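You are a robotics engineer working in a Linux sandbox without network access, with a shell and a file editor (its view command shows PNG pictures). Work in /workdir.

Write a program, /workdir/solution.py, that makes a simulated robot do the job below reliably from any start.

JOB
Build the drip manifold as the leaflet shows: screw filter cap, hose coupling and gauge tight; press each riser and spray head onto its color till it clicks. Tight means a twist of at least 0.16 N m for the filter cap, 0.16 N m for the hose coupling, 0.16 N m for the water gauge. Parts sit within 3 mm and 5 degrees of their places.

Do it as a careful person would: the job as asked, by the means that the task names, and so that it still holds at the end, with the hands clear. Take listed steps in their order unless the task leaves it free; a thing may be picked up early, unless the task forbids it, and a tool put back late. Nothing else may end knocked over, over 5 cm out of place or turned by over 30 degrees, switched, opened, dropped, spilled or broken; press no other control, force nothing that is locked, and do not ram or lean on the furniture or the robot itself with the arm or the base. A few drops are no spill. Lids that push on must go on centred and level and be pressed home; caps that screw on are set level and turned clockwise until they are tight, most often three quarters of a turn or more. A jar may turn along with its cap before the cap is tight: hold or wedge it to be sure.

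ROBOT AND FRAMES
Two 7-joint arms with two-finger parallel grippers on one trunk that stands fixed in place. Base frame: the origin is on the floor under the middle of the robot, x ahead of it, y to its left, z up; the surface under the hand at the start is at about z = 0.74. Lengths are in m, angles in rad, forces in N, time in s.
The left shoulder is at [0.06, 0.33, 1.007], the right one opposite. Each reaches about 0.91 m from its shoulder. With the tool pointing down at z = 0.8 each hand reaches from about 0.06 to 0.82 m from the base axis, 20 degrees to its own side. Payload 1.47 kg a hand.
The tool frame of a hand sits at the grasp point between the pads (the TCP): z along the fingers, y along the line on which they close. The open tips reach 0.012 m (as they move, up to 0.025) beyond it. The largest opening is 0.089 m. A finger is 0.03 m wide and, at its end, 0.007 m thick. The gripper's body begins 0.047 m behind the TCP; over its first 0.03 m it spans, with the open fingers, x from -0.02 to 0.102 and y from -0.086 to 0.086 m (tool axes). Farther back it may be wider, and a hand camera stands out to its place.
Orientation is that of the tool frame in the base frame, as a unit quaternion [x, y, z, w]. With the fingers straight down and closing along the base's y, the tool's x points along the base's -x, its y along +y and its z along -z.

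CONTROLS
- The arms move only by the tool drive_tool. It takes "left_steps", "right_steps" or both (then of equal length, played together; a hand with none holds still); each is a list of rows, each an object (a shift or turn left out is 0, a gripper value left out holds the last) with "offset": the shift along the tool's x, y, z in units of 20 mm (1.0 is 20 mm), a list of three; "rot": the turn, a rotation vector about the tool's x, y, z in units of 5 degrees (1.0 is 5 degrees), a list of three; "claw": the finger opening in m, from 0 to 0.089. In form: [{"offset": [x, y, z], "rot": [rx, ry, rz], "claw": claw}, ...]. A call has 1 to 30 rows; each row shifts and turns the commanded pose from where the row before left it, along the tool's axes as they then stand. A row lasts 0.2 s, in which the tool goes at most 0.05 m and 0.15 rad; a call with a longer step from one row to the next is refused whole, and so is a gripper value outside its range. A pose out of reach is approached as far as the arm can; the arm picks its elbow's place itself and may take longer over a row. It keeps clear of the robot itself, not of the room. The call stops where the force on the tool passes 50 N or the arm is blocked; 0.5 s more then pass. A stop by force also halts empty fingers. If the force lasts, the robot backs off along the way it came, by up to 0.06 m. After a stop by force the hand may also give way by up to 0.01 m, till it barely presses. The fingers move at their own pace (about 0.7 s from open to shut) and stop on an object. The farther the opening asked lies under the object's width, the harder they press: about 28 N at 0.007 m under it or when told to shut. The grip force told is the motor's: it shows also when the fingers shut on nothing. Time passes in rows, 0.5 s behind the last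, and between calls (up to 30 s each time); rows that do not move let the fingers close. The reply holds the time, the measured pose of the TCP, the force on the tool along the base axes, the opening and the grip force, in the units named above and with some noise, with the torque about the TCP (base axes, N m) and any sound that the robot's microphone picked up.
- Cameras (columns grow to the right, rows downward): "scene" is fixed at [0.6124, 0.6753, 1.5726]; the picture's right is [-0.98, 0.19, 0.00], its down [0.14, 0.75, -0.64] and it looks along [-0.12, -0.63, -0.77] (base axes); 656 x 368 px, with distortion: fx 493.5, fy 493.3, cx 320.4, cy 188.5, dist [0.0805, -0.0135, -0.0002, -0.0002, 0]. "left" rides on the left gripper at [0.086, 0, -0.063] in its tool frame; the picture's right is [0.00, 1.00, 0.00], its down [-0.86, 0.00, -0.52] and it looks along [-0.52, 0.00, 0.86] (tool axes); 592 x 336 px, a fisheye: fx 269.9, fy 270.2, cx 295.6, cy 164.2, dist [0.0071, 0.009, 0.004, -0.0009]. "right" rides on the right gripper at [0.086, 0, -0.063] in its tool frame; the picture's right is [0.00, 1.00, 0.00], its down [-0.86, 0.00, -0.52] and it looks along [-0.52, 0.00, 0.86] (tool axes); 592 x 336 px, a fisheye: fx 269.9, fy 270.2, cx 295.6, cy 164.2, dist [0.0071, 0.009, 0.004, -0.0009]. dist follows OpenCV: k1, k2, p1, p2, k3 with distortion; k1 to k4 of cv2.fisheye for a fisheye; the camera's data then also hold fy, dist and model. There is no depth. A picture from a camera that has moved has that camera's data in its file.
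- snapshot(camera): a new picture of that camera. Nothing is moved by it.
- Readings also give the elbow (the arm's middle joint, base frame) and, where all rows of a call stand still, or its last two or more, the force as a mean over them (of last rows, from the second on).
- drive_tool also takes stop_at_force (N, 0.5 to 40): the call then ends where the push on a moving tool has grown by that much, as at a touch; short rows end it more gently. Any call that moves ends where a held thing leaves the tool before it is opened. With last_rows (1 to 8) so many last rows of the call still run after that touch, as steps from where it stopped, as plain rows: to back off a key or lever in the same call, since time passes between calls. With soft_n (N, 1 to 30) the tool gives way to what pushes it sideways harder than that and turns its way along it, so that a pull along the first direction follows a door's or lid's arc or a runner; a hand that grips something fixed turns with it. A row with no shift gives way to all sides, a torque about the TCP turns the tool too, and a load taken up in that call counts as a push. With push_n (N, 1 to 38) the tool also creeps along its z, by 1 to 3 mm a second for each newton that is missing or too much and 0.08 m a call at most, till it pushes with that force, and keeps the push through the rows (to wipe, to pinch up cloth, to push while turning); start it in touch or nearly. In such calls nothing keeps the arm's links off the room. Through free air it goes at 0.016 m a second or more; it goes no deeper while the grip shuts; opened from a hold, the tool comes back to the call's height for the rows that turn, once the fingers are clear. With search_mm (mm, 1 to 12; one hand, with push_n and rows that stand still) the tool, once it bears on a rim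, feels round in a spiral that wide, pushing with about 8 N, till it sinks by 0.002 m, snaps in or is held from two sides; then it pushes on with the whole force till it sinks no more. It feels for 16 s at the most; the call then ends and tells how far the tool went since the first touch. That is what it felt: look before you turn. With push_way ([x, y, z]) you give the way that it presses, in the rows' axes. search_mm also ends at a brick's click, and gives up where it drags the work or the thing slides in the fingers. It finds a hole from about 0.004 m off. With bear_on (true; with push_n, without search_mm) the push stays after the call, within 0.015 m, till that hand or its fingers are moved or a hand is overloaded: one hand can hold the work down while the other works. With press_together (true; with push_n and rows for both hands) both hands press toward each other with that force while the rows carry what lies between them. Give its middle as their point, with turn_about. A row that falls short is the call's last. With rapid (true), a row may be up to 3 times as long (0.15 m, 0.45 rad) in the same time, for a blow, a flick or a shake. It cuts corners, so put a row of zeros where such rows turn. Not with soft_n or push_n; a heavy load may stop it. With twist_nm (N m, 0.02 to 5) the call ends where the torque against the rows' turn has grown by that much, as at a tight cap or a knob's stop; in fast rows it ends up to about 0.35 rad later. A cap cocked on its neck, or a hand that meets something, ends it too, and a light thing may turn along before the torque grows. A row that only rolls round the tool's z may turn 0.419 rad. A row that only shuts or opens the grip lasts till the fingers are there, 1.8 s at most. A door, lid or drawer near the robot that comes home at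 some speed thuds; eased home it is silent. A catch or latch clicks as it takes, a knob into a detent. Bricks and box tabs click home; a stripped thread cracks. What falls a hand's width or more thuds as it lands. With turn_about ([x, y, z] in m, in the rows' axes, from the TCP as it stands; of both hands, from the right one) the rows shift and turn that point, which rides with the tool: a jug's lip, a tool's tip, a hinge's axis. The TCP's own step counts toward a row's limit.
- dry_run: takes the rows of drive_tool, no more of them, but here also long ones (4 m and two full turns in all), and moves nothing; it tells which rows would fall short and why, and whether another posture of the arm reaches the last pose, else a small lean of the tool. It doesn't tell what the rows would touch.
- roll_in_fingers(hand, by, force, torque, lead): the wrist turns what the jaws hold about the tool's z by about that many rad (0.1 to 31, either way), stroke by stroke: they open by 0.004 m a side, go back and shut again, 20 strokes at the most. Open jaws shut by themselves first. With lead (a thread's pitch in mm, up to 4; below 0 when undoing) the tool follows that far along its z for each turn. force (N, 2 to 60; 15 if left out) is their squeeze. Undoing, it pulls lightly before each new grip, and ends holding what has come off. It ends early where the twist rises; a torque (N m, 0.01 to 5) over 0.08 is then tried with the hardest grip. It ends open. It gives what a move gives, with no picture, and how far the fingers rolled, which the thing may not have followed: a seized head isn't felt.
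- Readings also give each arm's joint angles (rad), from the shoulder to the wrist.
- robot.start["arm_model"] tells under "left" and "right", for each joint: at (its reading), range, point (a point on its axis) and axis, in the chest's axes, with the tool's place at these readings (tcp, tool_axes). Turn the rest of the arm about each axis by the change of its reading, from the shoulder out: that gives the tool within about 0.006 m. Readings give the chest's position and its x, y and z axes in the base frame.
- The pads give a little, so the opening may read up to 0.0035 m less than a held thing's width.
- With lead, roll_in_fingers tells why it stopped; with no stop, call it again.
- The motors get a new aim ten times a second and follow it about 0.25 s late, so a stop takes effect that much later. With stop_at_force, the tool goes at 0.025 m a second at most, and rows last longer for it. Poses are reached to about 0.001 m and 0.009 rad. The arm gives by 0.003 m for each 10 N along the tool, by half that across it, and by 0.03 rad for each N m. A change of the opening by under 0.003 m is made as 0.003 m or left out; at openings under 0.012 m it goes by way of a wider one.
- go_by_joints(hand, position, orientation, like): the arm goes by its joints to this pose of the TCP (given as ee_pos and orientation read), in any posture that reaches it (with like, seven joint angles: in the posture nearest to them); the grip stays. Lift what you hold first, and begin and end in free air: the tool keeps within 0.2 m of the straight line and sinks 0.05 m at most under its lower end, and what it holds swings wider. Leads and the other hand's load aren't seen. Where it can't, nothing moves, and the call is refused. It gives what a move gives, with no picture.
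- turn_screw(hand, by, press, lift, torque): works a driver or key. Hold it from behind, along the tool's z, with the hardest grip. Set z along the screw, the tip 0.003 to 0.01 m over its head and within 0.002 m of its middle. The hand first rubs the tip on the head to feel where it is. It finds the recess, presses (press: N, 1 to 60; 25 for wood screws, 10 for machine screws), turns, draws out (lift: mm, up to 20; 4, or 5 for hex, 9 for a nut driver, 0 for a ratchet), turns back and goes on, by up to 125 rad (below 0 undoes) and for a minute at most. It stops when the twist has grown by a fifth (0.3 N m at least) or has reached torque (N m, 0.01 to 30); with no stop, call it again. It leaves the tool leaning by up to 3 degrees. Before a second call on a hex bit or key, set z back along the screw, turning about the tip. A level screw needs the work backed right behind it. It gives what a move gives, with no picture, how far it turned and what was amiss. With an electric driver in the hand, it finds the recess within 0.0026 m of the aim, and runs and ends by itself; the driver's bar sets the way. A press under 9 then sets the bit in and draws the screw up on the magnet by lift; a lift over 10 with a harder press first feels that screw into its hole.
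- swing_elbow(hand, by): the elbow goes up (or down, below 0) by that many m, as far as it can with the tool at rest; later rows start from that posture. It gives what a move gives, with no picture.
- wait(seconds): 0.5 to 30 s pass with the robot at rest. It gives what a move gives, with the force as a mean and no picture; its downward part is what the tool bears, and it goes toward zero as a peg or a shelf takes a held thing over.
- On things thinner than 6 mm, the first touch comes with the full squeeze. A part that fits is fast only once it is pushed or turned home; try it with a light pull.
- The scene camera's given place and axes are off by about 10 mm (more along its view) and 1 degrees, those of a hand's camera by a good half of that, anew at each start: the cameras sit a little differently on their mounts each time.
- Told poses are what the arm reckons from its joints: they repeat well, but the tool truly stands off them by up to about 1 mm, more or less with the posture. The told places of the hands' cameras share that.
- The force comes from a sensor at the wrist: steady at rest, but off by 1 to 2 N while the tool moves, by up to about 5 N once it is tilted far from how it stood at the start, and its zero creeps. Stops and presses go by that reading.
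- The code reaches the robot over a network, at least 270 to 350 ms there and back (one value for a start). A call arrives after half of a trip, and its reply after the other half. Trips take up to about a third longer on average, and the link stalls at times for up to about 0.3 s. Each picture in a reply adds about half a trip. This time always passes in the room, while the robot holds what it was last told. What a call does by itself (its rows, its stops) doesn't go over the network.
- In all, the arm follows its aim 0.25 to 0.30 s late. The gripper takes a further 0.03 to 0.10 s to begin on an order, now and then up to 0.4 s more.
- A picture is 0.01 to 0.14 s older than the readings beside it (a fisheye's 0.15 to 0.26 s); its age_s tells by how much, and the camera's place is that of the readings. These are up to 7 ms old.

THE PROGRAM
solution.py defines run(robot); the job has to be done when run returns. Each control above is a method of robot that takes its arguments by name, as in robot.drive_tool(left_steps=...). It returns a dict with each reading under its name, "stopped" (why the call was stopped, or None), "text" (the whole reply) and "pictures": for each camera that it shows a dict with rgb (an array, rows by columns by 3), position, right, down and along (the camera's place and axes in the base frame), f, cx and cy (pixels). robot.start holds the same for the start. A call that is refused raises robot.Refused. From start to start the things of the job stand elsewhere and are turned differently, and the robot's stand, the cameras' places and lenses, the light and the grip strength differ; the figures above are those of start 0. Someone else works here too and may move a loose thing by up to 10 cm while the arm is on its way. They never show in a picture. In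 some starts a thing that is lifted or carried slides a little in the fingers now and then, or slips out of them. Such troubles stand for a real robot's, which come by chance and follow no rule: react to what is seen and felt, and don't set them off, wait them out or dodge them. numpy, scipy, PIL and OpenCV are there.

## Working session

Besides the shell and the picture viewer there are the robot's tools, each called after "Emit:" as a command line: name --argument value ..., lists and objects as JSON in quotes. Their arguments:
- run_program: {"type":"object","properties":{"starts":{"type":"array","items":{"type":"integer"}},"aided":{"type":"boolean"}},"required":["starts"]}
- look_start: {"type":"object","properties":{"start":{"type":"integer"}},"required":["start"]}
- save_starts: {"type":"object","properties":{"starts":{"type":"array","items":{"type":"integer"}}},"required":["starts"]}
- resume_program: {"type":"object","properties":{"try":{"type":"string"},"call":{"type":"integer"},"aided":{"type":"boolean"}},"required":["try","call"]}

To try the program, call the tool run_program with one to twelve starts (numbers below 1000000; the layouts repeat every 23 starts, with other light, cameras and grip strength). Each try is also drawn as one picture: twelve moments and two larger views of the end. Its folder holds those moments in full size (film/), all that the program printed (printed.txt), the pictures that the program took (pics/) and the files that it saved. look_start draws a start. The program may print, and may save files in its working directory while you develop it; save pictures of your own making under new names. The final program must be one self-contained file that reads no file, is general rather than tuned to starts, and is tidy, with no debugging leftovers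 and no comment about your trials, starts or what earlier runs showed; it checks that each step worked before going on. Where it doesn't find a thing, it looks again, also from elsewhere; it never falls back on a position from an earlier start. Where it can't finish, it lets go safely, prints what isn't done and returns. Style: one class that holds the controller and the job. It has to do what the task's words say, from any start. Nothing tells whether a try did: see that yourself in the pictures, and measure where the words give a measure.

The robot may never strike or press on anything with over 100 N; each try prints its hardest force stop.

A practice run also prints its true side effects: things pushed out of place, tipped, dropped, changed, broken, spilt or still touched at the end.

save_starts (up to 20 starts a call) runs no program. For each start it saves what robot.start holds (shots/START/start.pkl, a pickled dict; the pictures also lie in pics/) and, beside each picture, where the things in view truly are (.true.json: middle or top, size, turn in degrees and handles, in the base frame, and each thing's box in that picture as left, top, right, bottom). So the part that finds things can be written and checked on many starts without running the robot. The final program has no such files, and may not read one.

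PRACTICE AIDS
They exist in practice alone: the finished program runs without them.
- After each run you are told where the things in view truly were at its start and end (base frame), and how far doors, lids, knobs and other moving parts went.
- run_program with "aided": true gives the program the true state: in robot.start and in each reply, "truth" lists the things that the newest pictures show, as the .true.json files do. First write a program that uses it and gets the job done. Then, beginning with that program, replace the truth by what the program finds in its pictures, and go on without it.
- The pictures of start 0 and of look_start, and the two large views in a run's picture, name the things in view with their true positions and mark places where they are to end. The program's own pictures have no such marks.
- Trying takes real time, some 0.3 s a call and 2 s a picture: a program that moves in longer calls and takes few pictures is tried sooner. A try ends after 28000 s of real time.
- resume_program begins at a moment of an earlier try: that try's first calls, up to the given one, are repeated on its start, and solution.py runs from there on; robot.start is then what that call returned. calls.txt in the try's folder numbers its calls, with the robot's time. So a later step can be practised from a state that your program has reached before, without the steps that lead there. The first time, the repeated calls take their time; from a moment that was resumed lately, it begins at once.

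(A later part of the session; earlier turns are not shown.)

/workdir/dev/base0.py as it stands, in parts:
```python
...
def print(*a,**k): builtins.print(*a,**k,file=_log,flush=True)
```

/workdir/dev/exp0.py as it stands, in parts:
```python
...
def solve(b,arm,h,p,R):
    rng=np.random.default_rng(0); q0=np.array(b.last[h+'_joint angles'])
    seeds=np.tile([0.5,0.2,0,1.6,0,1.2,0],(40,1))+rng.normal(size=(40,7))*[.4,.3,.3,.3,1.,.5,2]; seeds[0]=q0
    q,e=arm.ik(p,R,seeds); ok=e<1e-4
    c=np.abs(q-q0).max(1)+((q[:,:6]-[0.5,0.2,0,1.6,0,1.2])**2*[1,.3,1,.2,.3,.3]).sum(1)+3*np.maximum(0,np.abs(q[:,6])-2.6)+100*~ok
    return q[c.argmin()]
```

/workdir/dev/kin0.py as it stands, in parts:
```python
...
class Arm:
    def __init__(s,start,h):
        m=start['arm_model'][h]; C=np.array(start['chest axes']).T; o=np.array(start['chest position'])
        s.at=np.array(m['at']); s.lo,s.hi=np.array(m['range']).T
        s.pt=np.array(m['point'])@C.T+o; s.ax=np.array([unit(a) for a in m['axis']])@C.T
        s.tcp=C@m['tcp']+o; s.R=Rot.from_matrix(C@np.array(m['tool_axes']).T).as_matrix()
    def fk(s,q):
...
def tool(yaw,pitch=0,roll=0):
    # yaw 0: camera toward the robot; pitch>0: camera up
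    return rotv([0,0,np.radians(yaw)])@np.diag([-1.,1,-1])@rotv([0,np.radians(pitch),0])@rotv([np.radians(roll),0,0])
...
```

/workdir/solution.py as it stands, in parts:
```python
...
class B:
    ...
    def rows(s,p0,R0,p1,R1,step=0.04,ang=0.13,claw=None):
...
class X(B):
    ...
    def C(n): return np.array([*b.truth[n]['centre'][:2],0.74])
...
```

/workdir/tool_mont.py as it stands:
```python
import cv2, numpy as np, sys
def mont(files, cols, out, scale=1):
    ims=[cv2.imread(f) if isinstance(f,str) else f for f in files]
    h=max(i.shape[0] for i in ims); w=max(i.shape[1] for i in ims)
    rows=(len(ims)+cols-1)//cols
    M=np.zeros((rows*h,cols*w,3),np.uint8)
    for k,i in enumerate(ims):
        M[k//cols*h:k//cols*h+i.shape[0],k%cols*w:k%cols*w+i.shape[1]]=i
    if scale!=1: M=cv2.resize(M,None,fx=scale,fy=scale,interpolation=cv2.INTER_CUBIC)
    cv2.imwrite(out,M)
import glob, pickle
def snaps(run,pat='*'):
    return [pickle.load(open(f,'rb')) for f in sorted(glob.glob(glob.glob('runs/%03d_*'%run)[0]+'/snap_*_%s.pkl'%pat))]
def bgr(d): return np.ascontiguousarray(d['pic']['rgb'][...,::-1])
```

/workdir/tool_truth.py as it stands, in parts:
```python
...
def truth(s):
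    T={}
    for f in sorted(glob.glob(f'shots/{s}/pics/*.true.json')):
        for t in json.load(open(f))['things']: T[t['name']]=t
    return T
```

```bash
mkdir -p /workdir/src; cd /workdir; cat > src/a_geometry.py <<'E'
"""Build the drip manifold with two arms and their hand cameras.

Lengths are in mm, along the robot's base axes, with z = 0 on the table top. Poses are 4 x 4
matrices, often stacked. A part's own z is its axis, starting at the end that goes on first.
"""
from types import SimpleNamespace as Record

import cv2
import numpy as np
from scipy.spatial.transform import Rotation

HANDS = ('left', 'right')
TABLE = np.array([0.0, 0.0, 0.74])
X, Y, Z = np.eye(3)
inverse = np.linalg.inv


# ---------------------------------------------------------------- geometry

def pose(place=(0, 0, 0), turn=(0, 0, 0)):
    """Poses from places and rotation vectors."""
    place, turn = np.broadcast_arrays(np.asarray(place, float), np.asarray(turn, float))
    result = np.tile(np.eye(4), place.shape[:-1] + (1, 1))
    turned = Rotation.from_rotvec(turn.reshape(-1, 3).copy()).as_matrix()
    result[..., :3, :3] = turned.reshape(place.shape + (3,))
    result[..., :3, 3] = place
    return result


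def about(axis, degrees):
    return pose(turn=np.radians(degrees)[..., None] * axis)


def raised(poses, by):
    return pose(np.asarray(by, float)[..., None] * Z) @ poses


def apply(poses, points):
    return points @ np.swapaxes(poses[..., :3, :3], -1, -2) + poses[..., None, :3, 3]


def place_of(poses):
    return poses[..., :3, 3]


def turn_of(poses):
    turns = Rotation.from_matrix(poses[..., :3, :3].reshape(-1, 3, 3)).as_rotvec()
    return turns.reshape(poses.shape[:-2] + (3,))


def length(vectors):
    return np.linalg.norm(vectors, axis=-1)


def unit(vectors):
    return vectors / (length(vectors)[..., None] + 1e-12)


def grid(*axes):
    """Every combination of the given values, one in each row."""
    return np.stack(np.meshgrid(*axes, indexing='ij'), -1).reshape(-1, len(axes)).astype(float)


def divided(poses, step=45.0, angle=0.135):
    """The same path with its steps cut short enough, each a straight line and an even turn."""
    path = [poses[0]]
    for begin, end in zip(poses, poses[1:]):
        move = inverse(begin) @ end
        shift, turn = place_of(move), turn_of(move)
        count = int(np.ceil(max(length(shift) / step, length(turn) / angle, 1e-6)))
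        shares = np.arange(1, count + 1)[:, None] / count
        path.extend(begin @ pose(shares * shift, shares * turn))
    return np.array(path)


def rows_along(path):
    """The rows of drive_tool that lead through these poses."""
    moves = inverse(path[:-1]) @ path[1:]
    return [{'offset': (shift / 20).tolist(), 'rot': (np.degrees(turn) / 5).tolist()}
            for shift, turn in zip(place_of(moves), turn_of(moves))]


# ---------------------------------------------------------------- the arm and its hand

POINTING_DOWN = about(Y, 180)
CAMERA = pose((86, 0, -62.8)) @ about(Y, -31.17) @ about(Z, 90)
OPEN = 89.0


def arm_from(start, hand):
    """The arm's joints as twists, from the model that the robot gives."""
    model = start['arm_model'][hand]
    chest = pose(1000 * (start['chest position'] - TABLE))
    chest[:3, :3] = np.transpose(start['chest axes'])
    points = apply(chest, 1000 * np.array(model['point']))
    axes = unit(model['axis'] @ chest[:3, :3].T)
    twists = np.zeros((7, 4, 4))
    twists[:, :3, :3] = np.cross(np.eye(3), axes[:, None])
    twists[:, :3, 3] = np.cross(points, axes)
    turn = Rotation.from_matrix(np.transpose(model['tool_axes'])).as_rotvec()
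    low, high = np.transpose(model['range'])
    return Record(at=np.array(model['at']), low=low, high=high, points=points, axes=axes,
                  twists=twists, tool=chest @ pose(1000 * np.array(model['tcp']), turn))


def forward(arm, joints):
    """The tool's pose and each joint's point and axis, for every row of joint angles."""
    link, points, axes = np.eye(4), [], []
    for k, twist in enumerate(arm.twists):
        angle = (joints[:, k] - arm.at[k])[:, None, None]
        link = link @ (np.eye(4) + np.sin(angle) * twist + (1 - np.cos(angle)) * (twist @ twist))
        points.append(link[:, :3, :3] @ arm.points[k] + place_of(link))
        axes.append(link[:, :3, :3] @ arm.axes[k])
    return link @ arm.tool, np.stack(points, 1), np.stack(axes, 1)


def backward(arm, goals, seeds, rounds=18):
    """Joint angles near the seeds that reach the goals, and whether they do so with room left."""
    joints = np.array(np.broadcast_to(seeds, (len(goals), 7)))
    low, high = arm.low + 0.12, arm.high - 0.12
    low[3], low[5], high[3], high[5] = 0.3, -1.0, 2.7, 2.6
    for _ in range(rounds):
        tools, points, axes = forward(arm, joints)
        way = tools[:, :3, 2]
        miss = np.hstack([place_of(goals) - place_of(tools), 200 * (goals[:, :3, 2] - way)])
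        effect = np.concatenate([np.cross(axes, place_of(tools)[:, None] - points),
                                 200 * np.cross(axes, way[:, None])], 2)[:, :6]
        pull = np.linalg.solve(np.swapaxes(effect, 1, 2) @ effect + 150 * np.eye(6), miss[..., None])
        step = (effect @ pull)[..., 0]
        step *= np.minimum(1, 0.5 / (np.abs(step).max(1, keepdims=True) + 1e-9))
        joints[:, :6] = np.clip(joints[:, :6] + step, low[:6], high[:6])
    tools = forward(arm, joints)[0]
    across = np.einsum('ni,nij->nj', goals[:, :3, 0], tools[:, :3, :2])
    joints[:, 6] += np.arctan2(across[:, 1], across[:, 0]) * np.sign(arm.axes[6] @ arm.tool[:3, 2])
    return joints, (length(miss) < 1) & (low[6] < joints[:, 6]) & (joints[:, 6] < high[6])


def fingertip(opening):
    """How far the fingertips reach beyond the tool's origin."""
    return np.interp(opening, (0, 16, 30, 45, 60, OPEN), (24.2, 25.3, 25.2, 23.7, 21, 12.6))


def finger_points(opening):
    inner, tip = opening / 2, fingertip(opening)
    side = [(inner, tip), (inner + 7, tip), (inner + 7, tip - 9), (inner + 14, tip - 10),
            (inner, tip - 15), (inner + 14, tip - 22), (inner + 16, tip - 38)]
    return np.array([(x, sign * y, z) for y, z in side for x in (-15, -5, 5, 15) for sign in (-1, 1)])


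def body_points(opening):
    inner = opening / 2
    knuckle = min(inner + 52, 87)
    return np.vstack([
        grid((-10, 10), np.outer((-1, 1), (inner + 22,)), (-24,)),
        grid((-8, 8), np.outer((-1, 1), (inner + 36, knuckle)), (-34, -52, -70)),
        grid(np.linspace(-27, 27, 4), np.linspace(-54, 54, 7), (-45,)),
        grid((-33, 33), np.linspace(-54, 54, 5), np.linspace(-70, -160, 5)),
        grid((0,), (-56, 56), np.linspace(-70, -160, 5)),
        grid((-58,), (-20, 0, 20), (-80, -100, -120)),
        grid((55,), (0,), (-100, -115)),
        grid((74, 93, 112), (-15, 0, 15), (-64, -80, -96)),
    ])


def link_points(arm, joints):
    """Middles of balls that cover the wrist and the forearm."""
    tools, points, _ = forward(arm, joints)
    shares = np.linspace(0, 1, 7)[:, None]
    forearm = points[:, None, 3] * shares + points[:, None, 4] * (1 - shares)
    return np.concatenate([apply(tools, grid((0,), (0,), (-185, -245))), forearm], 1)

E
cat > /tmp/a.py <<'E'
exec(open('src/a_geometry.py').read())
import pickle,time
np.set_printoptions(linewidth=200,suppress=True,precision=3)
D=[]
for s in range(26):
    st=pickle.load(open(f'shots/{s}/start.pkl','rb'))
    for h in HANDS:
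        T=pose(1000*(st[h+'_ee_pos']-TABLE),Rotation.from_quat(st[h+'_orientation']).as_rotvec())
        d=st['pictures'][h]; C=pose(1000*(d['position']-TABLE)); C[:3,:3]=np.transpose([d['right'],d['down'],d['along']])
        e=inverse(T@CAMERA)@C; D.append([*place_of(e),*np.degrees(turn_of(e))])
print(np.mean(D,0),np.std(D,0))
A=arm_from(st,'right'); print(forward(A,np.array([st['right_joint angles']]))[0][0]-T)
rng=np.random.default_rng(0); g=pose(rng.uniform([350,-400,25],[750,100,200],(1000,3)))@about(Z,rng.uniform(0,360,1000))@POINTING_DOWN
for r in (8,12,18,40):
    t=time.time(); q,ok=backward(A,g,[.5,.2,0,1.6,0,1.2,0],r); print(r,ok.mean(),time.time()-t,np.abs(forward(A,q[ok])[0]-g[ok]).max())
print(A.axes)
E
./py /tmp/a.py
```

```text
[ 0.045 -0.328  0.096  0.019 -0.019 -0.001] [0.447 0.686 0.272 0.047 0.061 0.074]
[[-0.    -0.001 -0.001 -0.598]
 [-0.001  0.    -0.002  0.125]
 [ 0.001 -0.002 -0.     0.168]
 [ 0.     0.     0.     0.   ]]
8 0.86 0.018082380294799805 0.45107675302415373
12 0.86 0.026147842407226562 0.4437282813678394
18 0.86 0.038561344146728516 0.4437274056224396
40 0.86 0.08161258697509766 0.44372420996865003
[[ 0.     0.     1.   ]
 [-0.74   0.673  0.   ]
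 [-0.194 -0.213  0.957]
 [-0.617  0.785  0.05 ]
 [ 0.774  0.617 -0.142]
 [-0.623  0.782  0.   ]
 [ 0.001  0.001 -1.   ]]
```

```bash
cd /workdir; cat > /tmp/a.py <<'E'
exec(open('src/a_geometry.py').read())
from tool_mont import *
np.set_printoptions(linewidth=200,suppress=True,precision=2)
for run in (5,6):
  D=[];F=[];G=[]
  st=pickle.load(open('shots/13/start.pkl','rb'))
  for d in snaps(run):
    h=d['hand']; L=d['last']; A=arm_from(st,h)
    T=pose(1000*(L[h+'_ee_pos']-TABLE),Rotation.from_quat(L[h+'_orientation']).as_rotvec())
    p=d['pic']; C=pose(1000*(p['position']-TABLE)); C[:3,:3]=np.transpose([p['right'],p['down'],p['along']])
    K=forward(A,np.array([L[h+'_joint angles']]))[0][0]
    for out,e in ((D,inverse(T)@C@inverse(CAMERA)),(F,inverse(K)@C@inverse(CAMERA)),(G,inverse(K)@T)): out.append([*place_of(e),*np.degrees(turn_of(e))])
  for n,o in (('cam-ee',D),('cam-fk',F),('ee-fk',G)): print(run,n,np.mean(o,0),np.std(o,0))
E
./py /tmp/a.py
```

```text
5 cam-ee [ 0.14  0.34  0.13 -0.04  0.02  0.07] [0.5  0.18 0.18 0.07 0.08 0.05]
5 cam-fk [ 0.05  0.35  0.12 -0.06  0.01  0.06] [0.51 0.34 0.45 0.04 0.06 0.04]
5 ee-fk [-0.1   0.01 -0.01 -0.02 -0.01 -0.01] [0.29 0.34 0.46 0.07 0.07 0.06]
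6 cam-ee [-0.1  -0.02  0.25 -0.03 -0.06  0.06] [0.32 0.55 0.28 0.07 0.08 0.09]
6 cam-fk [-0.16 -0.24  0.27 -0.03 -0.05  0.08] [0.54 0.67 0.36 0.09 0.07 0.11]
6 ee-fk [-0.06 -0.22  0.02 -0.    0.    0.02] [0.43 0.47 0.36 0.07 0.06 0.08]
```

```bash
cd /workdir; cat > src/b_shapes.py <<'E'

# ---------------------------------------------------------------- the things of the job

def lathe(*corners, at=np.eye(4)):
    """A turned piece: corners (height, radius, paint of the face that follows) about its z."""
    return Record(pose=at, profile=np.array([c[:2] for c in corners], float),
                  paints=[c[2] for c in corners[:-1]])


def box(low, high, paint='unknown', at=np.eye(4)):
    return Record(pose=at, profile=None, bounds=np.array([low, high], float), paints=[paint])


def moved(shape, by):
    return [Record(**{**vars(piece), 'pose': by @ piece.pose}) for piece in shape]


def convex_bits(piece):
    """The corners of convex bodies that make up the piece."""
    if piece.profile is None:
        return apply(piece.pose, grid(*piece.bounds.T))[None]
    circle = about(Z, np.arange(0, 360, 22.5))[:, :3, 0]
    rings = piece.profile[:, None, 1:] * circle + piece.profile[:, None, :1] * Z
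    return apply(piece.pose, np.concatenate([rings[:-1], rings[1:]], 1))


# ---------------------------------------------------------------- the height map

CELL = 2.0
MAP_CORNER = np.array([0.0, -800.0])
MAP_SIZE = (600, 800)


def cells_of(points):
    cells = np.rint((points[..., :2] - MAP_CORNER) / CELL).astype(int)
    return np.clip(cells[..., 0], 0, MAP_SIZE[0] - 1), np.clip(cells[..., 1], 0, MAP_SIZE[1] - 1)


def heights_of(shape):
    """The shape seen from above, as the height of its top in every cell of the map."""
    heights = np.zeros(MAP_SIZE, np.int16)
    bits = [bit for piece in shape for bit in convex_bits(piece)]
    for bit in sorted(bits, key=lambda bit: bit[:, 2].max()):
        hull = cv2.convexHull(np.stack(cells_of(bit)[::-1], 1).astype(np.int32))
        cv2.fillConvexPoly(heights, hull, int(round(bit[:, 2].max())))
    return heights


def widened(heights):
    """Copies of the map with everything on it grown by some margins."""
    maps = {0: heights}
    for k in range(1, 41):
        heights = cv2.dilate(heights, cv2.getStructuringElement(
            cv2.MORPH_CROSS if k % 2 else cv2.MORPH_RECT, (3, 3)))
        if k * CELL in (2, 6, 16, 56, 80):
            maps[k * CELL] = heights
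    return maps


def intrusion(maps, points, margin, on_table=False):
    """How deep the deepest of each set of points lies within the margin round things."""
    heights = maps[margin][cells_of(points)]
    floor = heights + (margin * (heights > 0) if on_table else margin)
    return np.maximum(floor - points[..., 2], 0).max(-1)

E
cat > src/e_motion.py <<'E'

class Assembler:
    """The controller of the two arms, and the job."""

    def __init__(self, robot):
        self.robot = robot
        self.state = robot.start
        self.arms = {hand: arm_from(robot.start, hand) for hand in HANDS}
        self.load = {hand: np.zeros((0, 3)) for hand in HANDS}

    # ------------------------------------------------------------ readings and calls

    def tool(self, hand):
        turn = Rotation.from_quat(self.state[hand + '_orientation']).as_rotvec()
        return pose(1000 * (self.state[hand + '_ee_pos'] - TABLE), turn)

    def joints(self, hand):
        return np.array(self.state[hand + '_joint angles'])

    def opening(self, hand):
        return 1000 * self.state[hand + '_width']

    def drive(self, hand, rows, **options):
        """Play the rows; tell why they were stopped, if they were."""
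        for first in range(0, len(rows), 30):
            self.state = self.robot.drive_tool(**{hand + '_steps': rows[first:first + 30]}, **options)
            if self.state['stopped']:
                break
        return self.state['stopped']

    def move(self, hand, goal, start=None, step=45.0, **options):
        """Go straight to the goal."""
        start = self.tool(hand) if start is None else start
        return self.drive(hand, rows_along(divided([start, goal], step)), **options)

    def grip(self, hand, opening):
        self.drive(hand, [{'claw': min(opening, OPEN) / 1000}])

    # ------------------------------------------------------------ getting about

    def crowding(self, hand, maps, tools, opening, joints=None):
        """A cost for how near the hand, and with joints the arm, comes to things; inf at a touch."""
        tests = [(apply(tools, finger_points(opening)), 2, 6, True),
                 (apply(tools, body_points(opening)), 6, 16, False)]
        if joints is not None:
            tests = [(link_points(self.arms[hand], joints), 56, 80, False)]
        cost = np.zeros(len(tools))
        for points, least, liked, on_table in tests:
            cost += np.minimum(intrusion(maps, points, liked, on_table) / (liked - least), 1.5)
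            cost[intrusion(maps, points, least, on_table) > 0] = np.inf
        return cost

    def postures(self, hand, maps, tools):
        """For each tool pose the best joint angles, and their cost (inf where there are none)."""
        arm, now = self.arms[hand], self.joints(hand)
        aim = place_of(tools) - arm.points[0]
        seeds = np.tile([[0, 0.3, 0, 1.7, 0, 1.2, 0], [0, 0.3, 0, 2.0, 1.6, 1.2, 0],
                         [0, 0.3, 0, 2.0, -1.6, 1.2, 0], [*now[:6], 0]], (len(tools), 1, 1))
        seeds[:, :3, 0] = np.arctan2(aim[:, 1], aim[:, 0])[:, None] * arm.axes[0, 2]
        goals = np.repeat(tools, 4, 0)
        joints, reached = backward(arm, goals, seeds.reshape(-1, 7))
        strain = np.maximum(np.abs(joints - (0, 0.3, 0, 1.65, 0, 0.9, 0))
                            - (1.5, 0.7, 0.7, 0.85, 2.2, 1.3, 2.6), 0)
        cost = (self.crowding(hand, maps, goals, 0, joints) + 3 * strain.sum(1)
                + 0.25 * np.abs(joints - now).max(1) + np.where(reached, 0, np.inf))
        best = cost.reshape(-1, 4).argmin(1) + 4 * np.arange(len(tools))
        return joints[best], cost[best]

    def routes(self, hand, maps, goal, joints):
        """Clear paths to the goal that follow an even change of the joints, the best first."""
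        arm, start, now = self.arms[hand], self.tool(hand), self.joints(hand)
        trial = forward(arm, np.linspace(now, joints, 13))[0]
        moves = inverse(trial[:-1]) @ trial[1:]
        count = 12 * max(length(place_of(moves)).max() / 43, length(turn_of(moves)).max() / 0.13)
        along = np.linspace(now, joints, int(count) + 2)
        direct = np.array([start, *forward(arm, along[1:-1])[0], goal])
        inward = unit((arm.points[0] - place_of(direct)) * (1, 1, 0))
        opening, found = self.opening(hand), []
        parts = np.vstack([finger_points(opening), body_points(opening), self.load[hand]])
        for level in (0, 80, 110, 140, 170, 200, 235, 270, 310, 350):
            lift = np.maximum(level - direct[:, 2, 3], 0)[:, None]
            over = pose(lift * (Z + 0.25 * inward)) @ direct
            bent, reached = backward(arm, over, along, 8)
            path = divided([start, *over, goal])
            path = path[np.append(True, np.abs(np.diff(path, axis=0)).max((1, 2)) > 1e-6)]
            points = apply(divided(path, 12, 0.07)[1:], parts)
            links = link_points(arm, bent[1:])
            if (reached[1:] | (lift[1:, 0] == 0)).all() and not intrusion(maps, points, 2).any():
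                near = (intrusion(maps, points, 16) > 0).sum() + 5 * (intrusion(maps, points, 6) > 0).sum()
                found.append((near + 5 * (intrusion(maps, links, 56) > 0).sum() + level / 200, path))
        return [path for _, path in sorted(found, key=lambda entry: entry[0])]

    def travel(self, hand, maps, goal, joints):
        """Take the hand through free air to the goal; tell whether it got there."""
        for path in self.routes(hand, maps, goal, joints)[:2]:
            coarse = path[np.unique(np.linspace(0, len(path) - 1, 31).round().astype(int))]
            verdict = self.robot.dry_run(**{hand + '_steps': rows_along(coarse)})['text']
            if 'fall short' not in verdict:
                return not self.drive(hand, rows_along(path) + [{}])
            print(verdict)
        return False

    def viewpoints(self, hand, maps, target, distance, yaw=None, pitch=10):
        """Tool poses, with their joints, from which the camera sees the target, the best first."""
        angles = grid(np.arange(0, 360, 15), (-20, -10, 0, 10, 20, 30, 40))
        tools = about(Z, angles[:, 0]) @ POINTING_DOWN @ about(Y, angles[:, 1])
        tools = pose(target - place_of(tools @ CAMERA @ pose(distance * Z))) @ tools
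        sight = target + np.linspace(0.1, 1, 40)[:, None] * (place_of(tools @ CAMERA) - target)[:, None]
        hand_points = apply(tools, np.vstack([finger_points(OPEN), body_points(OPEN)]))
        joints, cost = self.postures(hand, maps, tools)
        cost += np.abs(angles[:, 1] - pitch) / 15
        if yaw is not None:
            cost += np.abs((angles[:, 0] - yaw + 180) % 360 - 180) / 15
        cost[(intrusion(maps, sight, 0) > 0) | (intrusion(maps, hand_points, 16) > 0)] = np.inf
        return [(tools[k], joints[k]) for k in np.argsort(cost)[:3] if np.isfinite(cost[k])]

    def park(self, hand, maps):
        shoulder = self.arms[hand].points[0]
        goal = pose((shoulder[0] + 230, 1.45 * shoulder[1], 330)) @ about(
            Z, 90 * np.sign(shoulder[1])) @ POINTING_DOWN
        if length(place_of(goal - self.tool(hand))) > 30:
            self.travel(hand, maps, goal, self.postures(hand, maps, goal[None])[0][0])
E
cat > dev/collect.py <<'E'
import builtins, time, json, os
_log=open('log.txt','w')
def print(*a,**k): builtins.print(*a,**k,file=_log,flush=True)
def run(robot):
    np.set_printoptions(linewidth=200,suppress=True,precision=2)
    A=Assembler(robot); truth={t['name']:t for t in robot.start['truth']}
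    m=truth['drip manifold']; base=pose((*(1000*np.array(m['centre'][:2])),0))@about(Z,m['yaw'])
    print('pid',os.getpid(),os.cpu_count(),time.process_time())
    shape=[box((-900,-400,0),(500,400,45)),box((-180,-45,0),(180,45,80)),box((200,-240,0),(380,140,120))]+[box((x0,55+z/2-10,0),(x1,300,z)) for z in range(20,281,20) for x0,x1 in ((-245,245),(-900,-430))]
    maps=widened(heights_of(moved(shape,base))); meta=[]
    def snap(hand,tag):
        r=robot.snapshot(camera=hand)
        meta.append({'hand':hand,'tag':tag,'opening':A.opening(hand),'truth':r['truth'],'joints':A.joints(hand).tolist(),'tool':A.tool(hand).tolist()}); json.dump(meta,open('meta.json','w'))
    def view(hand,target,dist,yaw,pitch,tag):
        t=time.process_time(); t0=A.state['time']
        for k,(tool,q) in enumerate(A.viewpoints(hand,maps,apply(base,np.array([target],float))[0],dist,yaw,pitch)):
            if A.travel(hand,maps,tool,q):
                print(hand,tag,k,'yaw',yaw,round(np.degrees(np.arctan2(-tool[1,0],-tool[0,0]))),'pitch',pitch,round(np.degrees(np.arcsin(tool[2,0]))),'plan',q,'got',A.joints(hand)-q,'err',place_of(A.tool(hand)-tool),'dt',round(A.state['time']-t0,1),'cpu',round(time.process_time()-t,2))
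                return snap(hand,tag)
        print(hand,tag,'FAILED',target,yaw,pitch)
    front=m['yaw']+90
    A.park('right',maps)
    for hand,s in (('left',1),('right',-1)):
        x=-80 if s>0 else 90
        view(hand,(-s*330,120,30),300,front,20,'far')
        view(hand,(x,0,85),190,front,0,'cal')
        view(hand,(-s*100,-110,30),320,front+s*45,30,'far')
        view(hand,(x,0,85),180,front+s*90,20,'cal')
        view(hand,(x,0,85),190,front+s*180,30,'cal')
        view(hand,(-s*330,-30,30),300,front+s*135,15,'far')
        view(hand,(x,0,85),190,front+s*270,5,'cal')
        A.park(hand,maps); print('parked',A.tool(hand)[:3,3],A.joints(hand),A.state['time'])
E
cat src/a_geometry.py src/b_shapes.py src/e_motion.py dev/collect.py > solution.py
(for i in $(seq 40); do ps aux --sort=-%cpu | head -4 | cut -c1-150; sleep 3; done > /tmp/ps.txt 2>&1 &)
```

```text
(no output)
```

Emit:
run_program --starts '[100,103]' --aided true

```text
start 100: the program ran to its end; ended at 73 s after 42 calls; force stops 0; side effects: none; picture: runs/014_start100/film.png
truly, at the start (base frame, m): drip manifold middle [0.621, 0.066, 0.78], turned -88.0 degrees; filter screen middle [0.518, -0.038, 0.763], turned -44.0 degrees; filter cap middle [0.502, 0.24, 0.754], turned -156.0 degrees; hose coupling middle [0.653, 0.324, 0.753], turned -135.0 degrees; water gauge middle [0.448, -0.119, 0.759], turned -19.0 degrees; red riser middle [0.54, 0.041, 0.748], turned 154.0 degrees; red spray head middle [0.46, 0.055, 0.748], turned 138.0 degrees; yellow riser middle [0.693, -0.293, 0.787], turned -98.0 degrees; yellow spray head middle [0.482, -0.192, 0.748], turned 116.0 degrees; green riser middle [0.533, -0.272, 0.795], turned -98.0 degrees; green spray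 head middle [0.532, -0.108, 0.748], turned 32.0 degrees; blue riser middle [0.64, -0.286, 0.802], turned -98.0 degrees; blue spray head middle [0.525, -0.198, 0.748], turned -151.0 degrees; gauge block middle [0.505, 0.12, 0.748], turned -90.0 degrees; riser block middle [0.613, -0.282, 0.749], turned -98.0 degrees; thumb nut middle [0.49, 0.463, 0.747], turned -90.0 degrees
truly, at the end (base frame, m): drip manifold middle [0.621, 0.066, 0.78], turned -88.0 degrees; filter screen middle [0.518, -0.038, 0.763], turned -44.0 degrees; filter cap middle [0.502, 0.24, 0.754], turned -156.0 degrees; hose coupling middle [0.653, 0.324, 0.753], turned -135.0 degrees; water gauge middle [0.448, -0.119, 0.759], turned -19.0 degrees; red riser middle [0.54, 0.041, 0.748], turned 154.0 degrees; red spray head middle [0.46, 0.055, 0.748], turned 138.0 degrees; yellow riser middle [0.693, -0.293, 0.787], turned -98.0 degrees; yellow spray head middle [0.482, -0.192, 0.748], turned 116.0 degrees; green riser middle [0.533, -0.272, 0.795], turned -98.0 degrees; green spray head middle [0.532, -0.108, 0.748], turned 32.0 degrees; blue riser middle [0.64, -0.286, 0.802], turned -98.0 degrees; blue spray head middle [0.525, -0.198, 0.748], turned -151.0 degrees; end cap middle [0.47, 0.55, 0.747], turned -90.0 degrees; thumb nut middle [0.49, 0.463, 0.747], turned -90.0 degrees; thumb nut middle [0.56, 0.483, 0.747], turned -90.0 degrees

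start 103: the program ran to its end; ended at 96 s after 46 calls; force stops 0; side effects: none; picture: runs/014_start103/film.png
truly, at the start (base frame, m): drip manifold middle [0.67, -0.012, 0.78], turned -135.0 degrees; filter screen middle [0.841, 0.364, 0.763], turned -162.0 degrees; filter cap middle [0.606, 0.093, 0.754], turned 108.0 degrees; hose coupling middle [0.792, 0.216, 0.753], turned -142.0 degrees; water gauge middle [0.454, -0.045, 0.759], turned -117.0 degrees; red riser middle [0.59, -0.338, 0.748], turned -63.0 degrees; red spray head middle [0.567, -0.294, 0.748], turned -21.0 degrees; yellow riser middle [0.465, -0.199, 0.787], turned -123.0 degrees; yellow spray head middle [0.509, 0.03, 0.748], turned -125.0 degrees; green riser middle [0.329, -0.11, 0.795], turned -123.0 degrees; green spray head middle [0.469, -0.114, 0.748], turned 169.0 degrees; blue riser middle [0.419, -0.169, 0.802], turned -123.0 degrees; blue spray head middle [0.736, 0.174, 0.748], turned -170.0 degrees; riser block middle [0.397, -0.155, 0.749], turned -123.0 degrees; gauge block middle [0.654, 0.152, 0.748], turned -135.0 degrees; manifold leaflet middle [0.781, -0.137, 0.873], turned -134.0 degrees
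truly, at the end (base frame, m): drip manifold middle [0.67, -0.012, 0.78], turned -135.0 degrees; filter screen middle [0.841, 0.364, 0.763], turned -162.0 degrees; filter cap middle [0.606, 0.093, 0.754], turned 108.0 degrees; hose coupling middle [0.792, 0.216, 0.753], turned -142.0 degrees; water gauge middle [0.454, -0.045, 0.759], turned -117.0 degrees; red riser middle [0.59, -0.338, 0.748], turned -63.0 degrees; red spray head middle [0.567, -0.294, 0.748], turned -21.0 degrees; yellow riser middle [0.465, -0.199, 0.787], turned -123.0 degrees; yellow spray head middle [0.509, 0.03, 0.748], turned -125.0 degrees; green riser middle [0.329, -0.11, 0.795], turned -123.0 degrees; green spray head middle [0.469, -0.114, 0.748], turned 169.0 degrees; blue riser middle [0.419, -0.169, 0.802], turned -123.0 degrees; blue spray head middle [0.736, 0.174, 0.748], turned -170.0 degrees
```

```bash
cd /workdir; cat runs/014*/log.txt | cut -c1-250; sed -n 20,28p /tmp/ps.txt; ls runs/014_start100/pics
```

```text
pid 2428 2 0.40303231
left far 0 yaw 2.0 15 pitch 20 0 plan [-0.25  0.48  0.21  1.42 -0.1   1.25 -2.91] got [ 0.41  0.01 -0.54 -0.    0.26  0.01 -0.16] err [-0.4   0.34  0.41] dt 3.8 cpu 0.1
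left cal 0 yaw 2.0 0 pitch 0 0 plan [ 0.15  0.4   0.21  1.65 -0.09  1.1  -2.76] got [ 0.29 -0.   -0.35 -0.    0.15  0.   -0.09] err [ 0.63 -0.65 -0.07] dt 3.5 cpu 0.08
left far 0 yaw 47.0 45 pitch 30 30 plan [ 0.21  0.33 -0.14  1.57  0.43  1.61 -2.35] got [ 0.08  0.   -0.11  0.    0.03  0.01 -0.02] err [-0.22  1.16 -0.75] dt 3.8 cpu 0.09
left cal 0 yaw 92.0 90 pitch 20 20 plan [ 0.37  0.39 -0.24  1.74  0.51  1.03 -1.69] got [ 0.05  0.01 -0.06 -0.01  0.02  0.01 -0.02] err [ 0.09 -0.32  0.14] dt 3.5 cpu 0.09
left cal 0 yaw 182.0 180 pitch 30 30 plan [ 0.76  0.09 -0.41  2.28 -0.47  0.31  0.77] got [ 0.54  0.05 -0.54  0.02  0.19 -0.03 -0.14] err [-0.41 -0.65 -0.57] dt 5.6 cpu 0.11
left far 0 yaw 137.0 135 pitch 15 10 plan [-0.21  0.17  0.09  1.85  0.14  1.02 -0.97] got [ 0.74  0.04 -0.8  -0.    0.18  0.03 -0.13] err [-0.33  0.78  0.63] dt 4.0 cpu 0.09
left cal 0 yaw 272.0 -90 pitch 5 0 plan [ 0.72  0.47 -0.52  1.61  0.25  1.13  1.71] got [ 0.32  0.17 -0.46 -0.03  0.3   0.09 -0.18] err [ 0.59 -0.29 -0.17] dt 6.0 cpu 0.1
parked [290.1 478.9 330.9] [ 0.57 -1.02 -0.64  2.3  -0.55  1.74 -1.47] 41.8
right far FAILED (330, 120, 30) 2.0 20
right cal 0 yaw 2.0 0 pitch 0 0 plan [ 0.33  0.61  0.25  1.34 -0.15  1.21 -2.55] got [ 0.33  0.   -0.47 -0.    0.28 -0.   -0.16] err [ 0.8  -0.45 -0.47] dt 5.4 cpu 0.12
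right far 0 yaw -43.0 -45 pitch 30 30 plan [ 0.44  0.44 -0.18  1.42  0.53  1.57 -2.16] got [ 0.03 -0.   -0.04  0.    0.02  0.   -0.01] err [ 0.1  -0.28  0.35] dt 3.8 cpu 0.09
right cal 0 yaw -88.0 -90 pitch 20 20 plan [ 0.56  0.51 -0.25  1.57  0.53  1.02 -1.49] got [ 0.09  0.01 -0.11 -0.01  0.05  0.02 -0.03] err [-0.44 -0.19 -1.16] dt 3.7 cpu 0.07
right cal 0 yaw -178.0 180 pitch 30 30 plan [ 1.17  0.32 -0.62  2.03 -0.26  0.42  0.82] got [ 0.4   0.18 -0.43  0.    0.55  0.   -0.39] err [-0.34 -0.25  0.43] dt 5.6 cpu 0.09
right far FAILED (330, -30, 30) -133.0 15
right cal 0 yaw -268.0 90 pitch 5 0 plan [ 0.65  0.63 -0.25  1.31  0.15  1.23  1.97] got [ 0.43  0.22 -0.74 -0.04  0.54  0.15 -0.26] err [ 0.46  0.89 -0.17] dt 5.1 cpu 0.09
parked [ 291.5 -480.2  330.5] [ 0.58 -1.02 -0.65  2.29 -0.55  1.74 -1.47] 73.2
pid 2440 2 0.36896618
left far FAILED (-330, 120, 30) -45.0 20
left cal 0 yaw -45.0 -45 pitch 0 -10 plan [ 0.65  0.78 -0.46  1.16  0.43  1.13  2.53] got [ 0.15  0.08 -0.28 -0.01  0.23  0.06 -0.09] err [ 0.18  0.49 -0.31] dt 11.5 cpu 0.17
left far 0 yaw 0.0 0 pitch 30 10 plan [ 0.19  0.61  0.19  1.11 -0.05  1.6  -2.78] got [ 0.04  0.   -0.07 -0.01  0.04  0.01 -0.03] err [-0.45 -0.09 -0.02] dt 11.7 cpu 0.17
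left cal 0 yaw 45.0 45 pitch 20 -10 plan [ 0.5   1.03 -0.02  0.64 -0.15  1.42 -1.85] got [ 0.01  0.02 -0.04 -0.03  0.03  0.01 -0.01] err [1.12 1.32 0.02] dt 4.3 cpu 0.09
left cal 0 yaw 135.0 135 pitch 30 30 plan [ 0.56  0.52 -0.26  1.67  0.64  0.57 -0.89] got [-0.13 -0.01  0.16  0.01 -0.12 -0.04  0.06] err [-0.25 -0.99 -0.47] dt 6.1 cpu 0.1
left far 0 yaw 90.0 135 pitch 15 40 plan [-0.13  0.8   0.12  1.11  0.59  0.83 -1.17] got [ 0.06  0.   -0.1  -0.01  0.09  0.03 -0.03] err [-0.63  0.34 -0.16] dt 3.8 cpu 0.09
left cal 0 yaw 225.0 -135 pitch 5 20 plan [ 0.72  0.95 -0.41  0.85 -0.    1.28  1.28] got [ 0.09  0.06 -0.24 -0.02  0.22  0.01 -0.07] err [ 2.06 -1.34  0.53] dt 5.0 cpu 0.1
parked [289.5 478.3 330.5] [ 0.34 -0.9  -0.55  2.32 -0.43  1.64 -1.62] 53.6
right far 0 yaw -45.0 120 pitch 20 -20 plan [-0.17  0.48 -0.18  1.49  0.31  1.45  0.62] got [ 0.21  0.04 -0.28 -0.01  0.12  0.04 -0.08] err [ 0.39 -0.3   0.4 ] dt 6.0 cpu 0.11
right cal 0 yaw -45.0 -45 pitch 0 0 plan [ 0.28  0.48  0.23  1.53 -0.11  1.14 -1.83] got [ 0.12 -0.01 -0.15  0.    0.07 -0.01 -0.04] err [-0.63  0.21  0.73] dt 10.0 cpu 0.12
right far 0 yaw -90.0 -90 pitch 30 30 plan [ 0.21  0.09  0.19  1.97  0.58  0.95 -1.48] got [ 0.07  0.   -0.07 -0.    0.01  0.   -0.01] err [ 0.39 -0.43 -0.05] dt 3.6 cpu 0.08
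right cal 0 yaw -135.0 -135 pitch 20 20 plan [ 0.57  0.23 -0.19  2.03  0.32  0.58 -0.63] got [-0.19 -0.01  0.19  0.01 -0.07 -0.02  0.05] err [-0.36 -0.06  0.24] dt 3.4 cpu 0.07
right cal 0 yaw -225.0 135 pitch 30 30 plan [ 0.87  0.41 -0.24  1.73 -0.51  1.    1.72] got [ 0.16  0.02 -0.19  0.01  0.1  -0.03 -0.07] err [ 0.46 -0.08  0.53] dt 5.1 cpu 0.1
right far FAILED (330, -30, 30) -180.0 15
right cal 0 yaw -315.0 45 pitch 5 0 plan [ 0.72  0.47 -0.37  1.57  0.18  1.14  2.67] got [ 0.11  0.03 -0.15 -0.01  0.08  0.02 -0.05] err [-0.13 -0.43 -0.57] dt 4.6 cpu 0.09
parked [ 288.6 -478.5  328.2] [ 0.54 -1.02 -0.63  2.31 -0.53  1.72 -1.49] 95.5
root      2256  0.1  0.0      0     0 ?        I    01:44   0:00 [kdamond.0]
USER       PID %CPU %MEM    VSZ   RSS TTY      STAT START   TIME COMMAND
root         1  0.2  0.3  65168 12872 ?        S<Ll 00:25   0:12 /process_api --firecracker-init --addr 0.0.0.0:2024 --max-ws-buffer-size 32768 --bloc
root      2256  0.1  0.0      0     0 ?        I    01:44   0:00 [kdamond.0]
USER       PID %CPU %MEM    VSZ   RSS TTY      STAT START   TIME COMMAND
root         1  0.2  0.3  65168 12872 ?        S<Ll 00:25   0:12 /process_api --firecracker-init --addr 0.0.0.0:2024 --max-ws-buffer-size 32768 --bloc
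root      2256  0.1  0.0      0     0 ?        I    01:44   0:00 [kdamond.0]
000_left.json
000_left.png
000_right.json
000_right.png
000_scene.json
000_scene.png
006_left.json
006_left.png
009_left.json
009_left.png
013_left.json
013_left.png
016_left.json
016_left.png
020_left.json
020_left.png
023_left.json
023_left.png
027_left.json
027_left.png
034_right.json
034_right.png
037_right.json
037_right.png
041_right.json
041_right.png
045_right.json
045_right.png
049_right.json
049_right.png
```

```bash
cd /workdir; grep -v "USER\|kdamond\|process_api\|venv/bin/python3.13 -I /$" /tmp/ps.txt | head -8; cat > /tmp/a.py <<'E'
from tool_mont import *
mont(sorted(glob.glob('runs/014_start100/pics/0[0-9][1-9]*.png')+glob.glob('runs/014_start100/pics/0[1-9]0*.png')),3,'v/a.png',0.9)
E
./py /tmp/a.py
```

```text
(no output)
```

View /workdir/v/a.png

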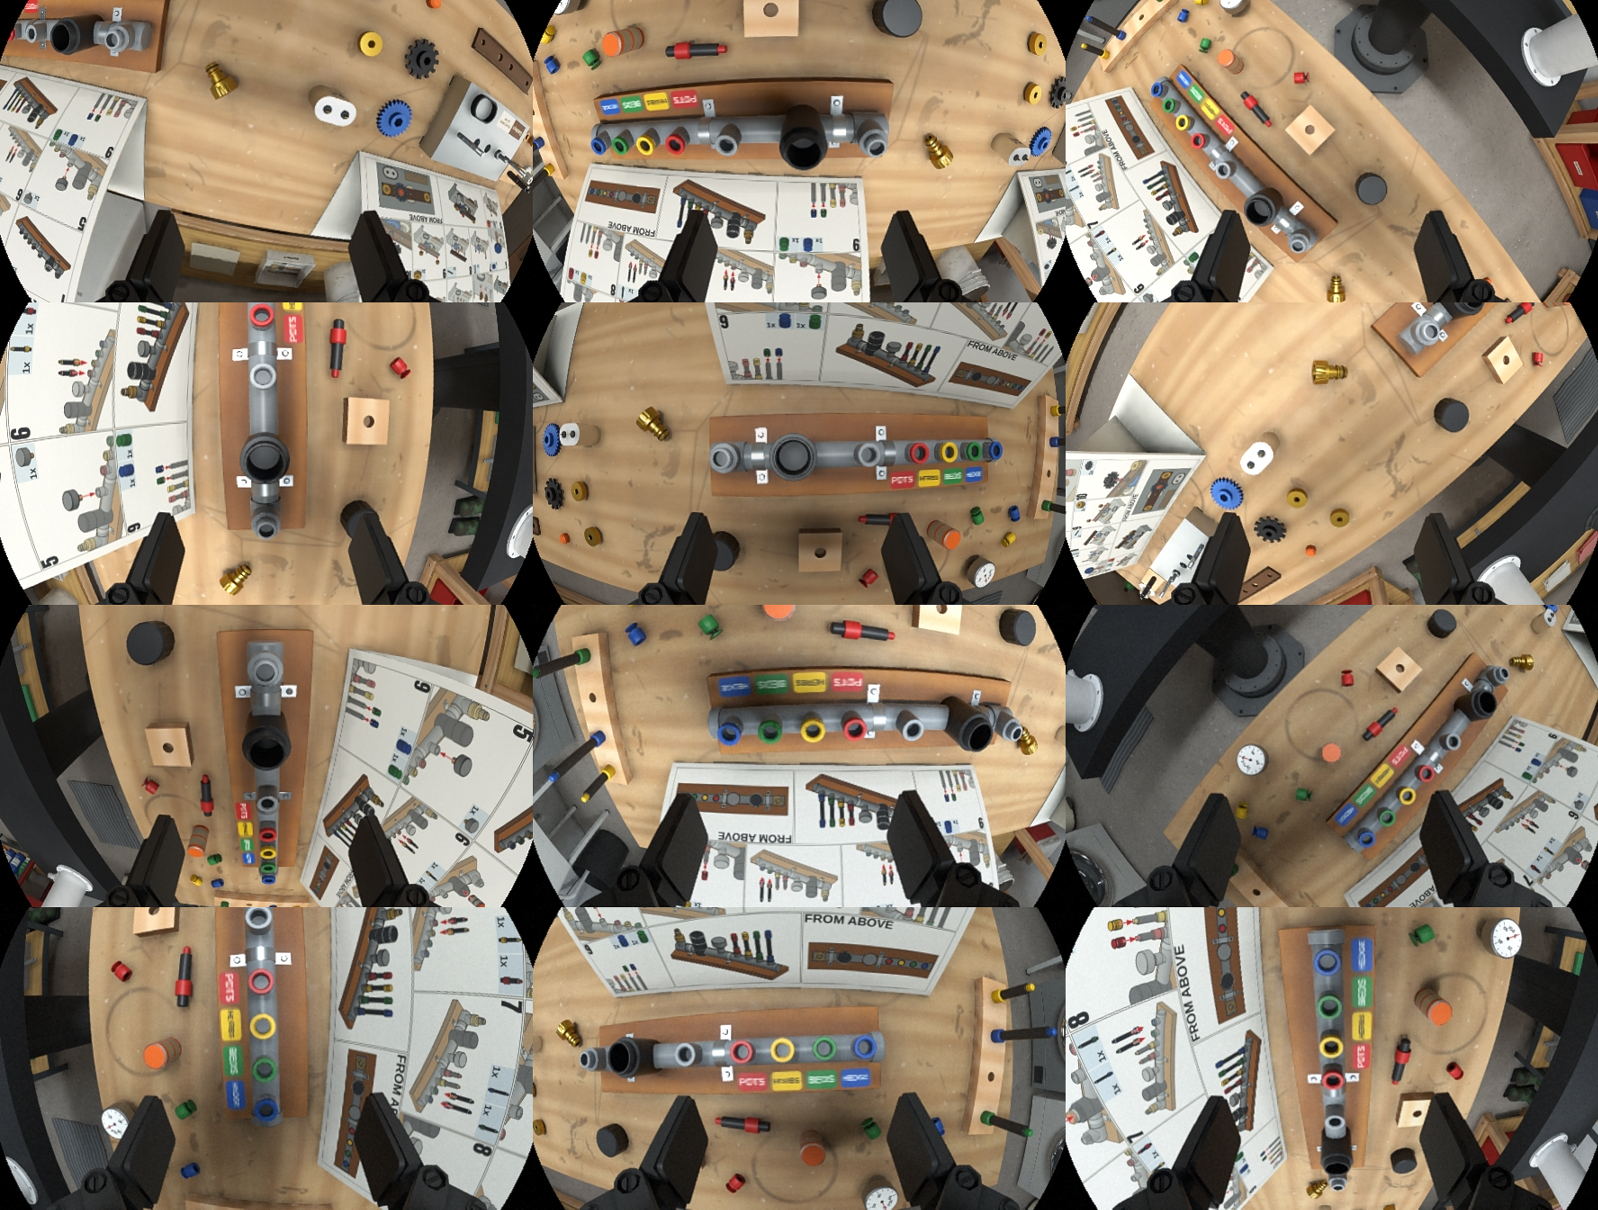

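```bash
cd /workdir
python3 - <<'E'
import re
s=open('dev/collect.py').read()
a=s.index("        view(hand,(-s*330,120"); b=s.index("        A.park(hand,maps); print")
s=s[:a]+'''        view(hand,(-s*320,60,130),200,0,10,'far')
        view(hand,(x,0,85),180,0,0,'cal')
        view(hand,(-s*100,-130,130),220,s*45,30,'far')
        view(hand,(x,0,85),170,s*90,20,'cal')
        view(hand,(-s*330,-40,130),200,s*135,15,'far')
        view(hand,(x,0,85),180,s*180,25,'cal')
        view(hand,(x,0,85),180,s*270,5,'cal')
'''+s[b:]
s=s.replace("x=-80 if s>0 else 90","x=-20 if s>0 else 70")
open('dev/collect.py','w').write(s)
E
cat src/a_geometry.py src/b_shapes.py src/e_motion.py dev/collect.py > solution.py
```

```text
(no output)
```

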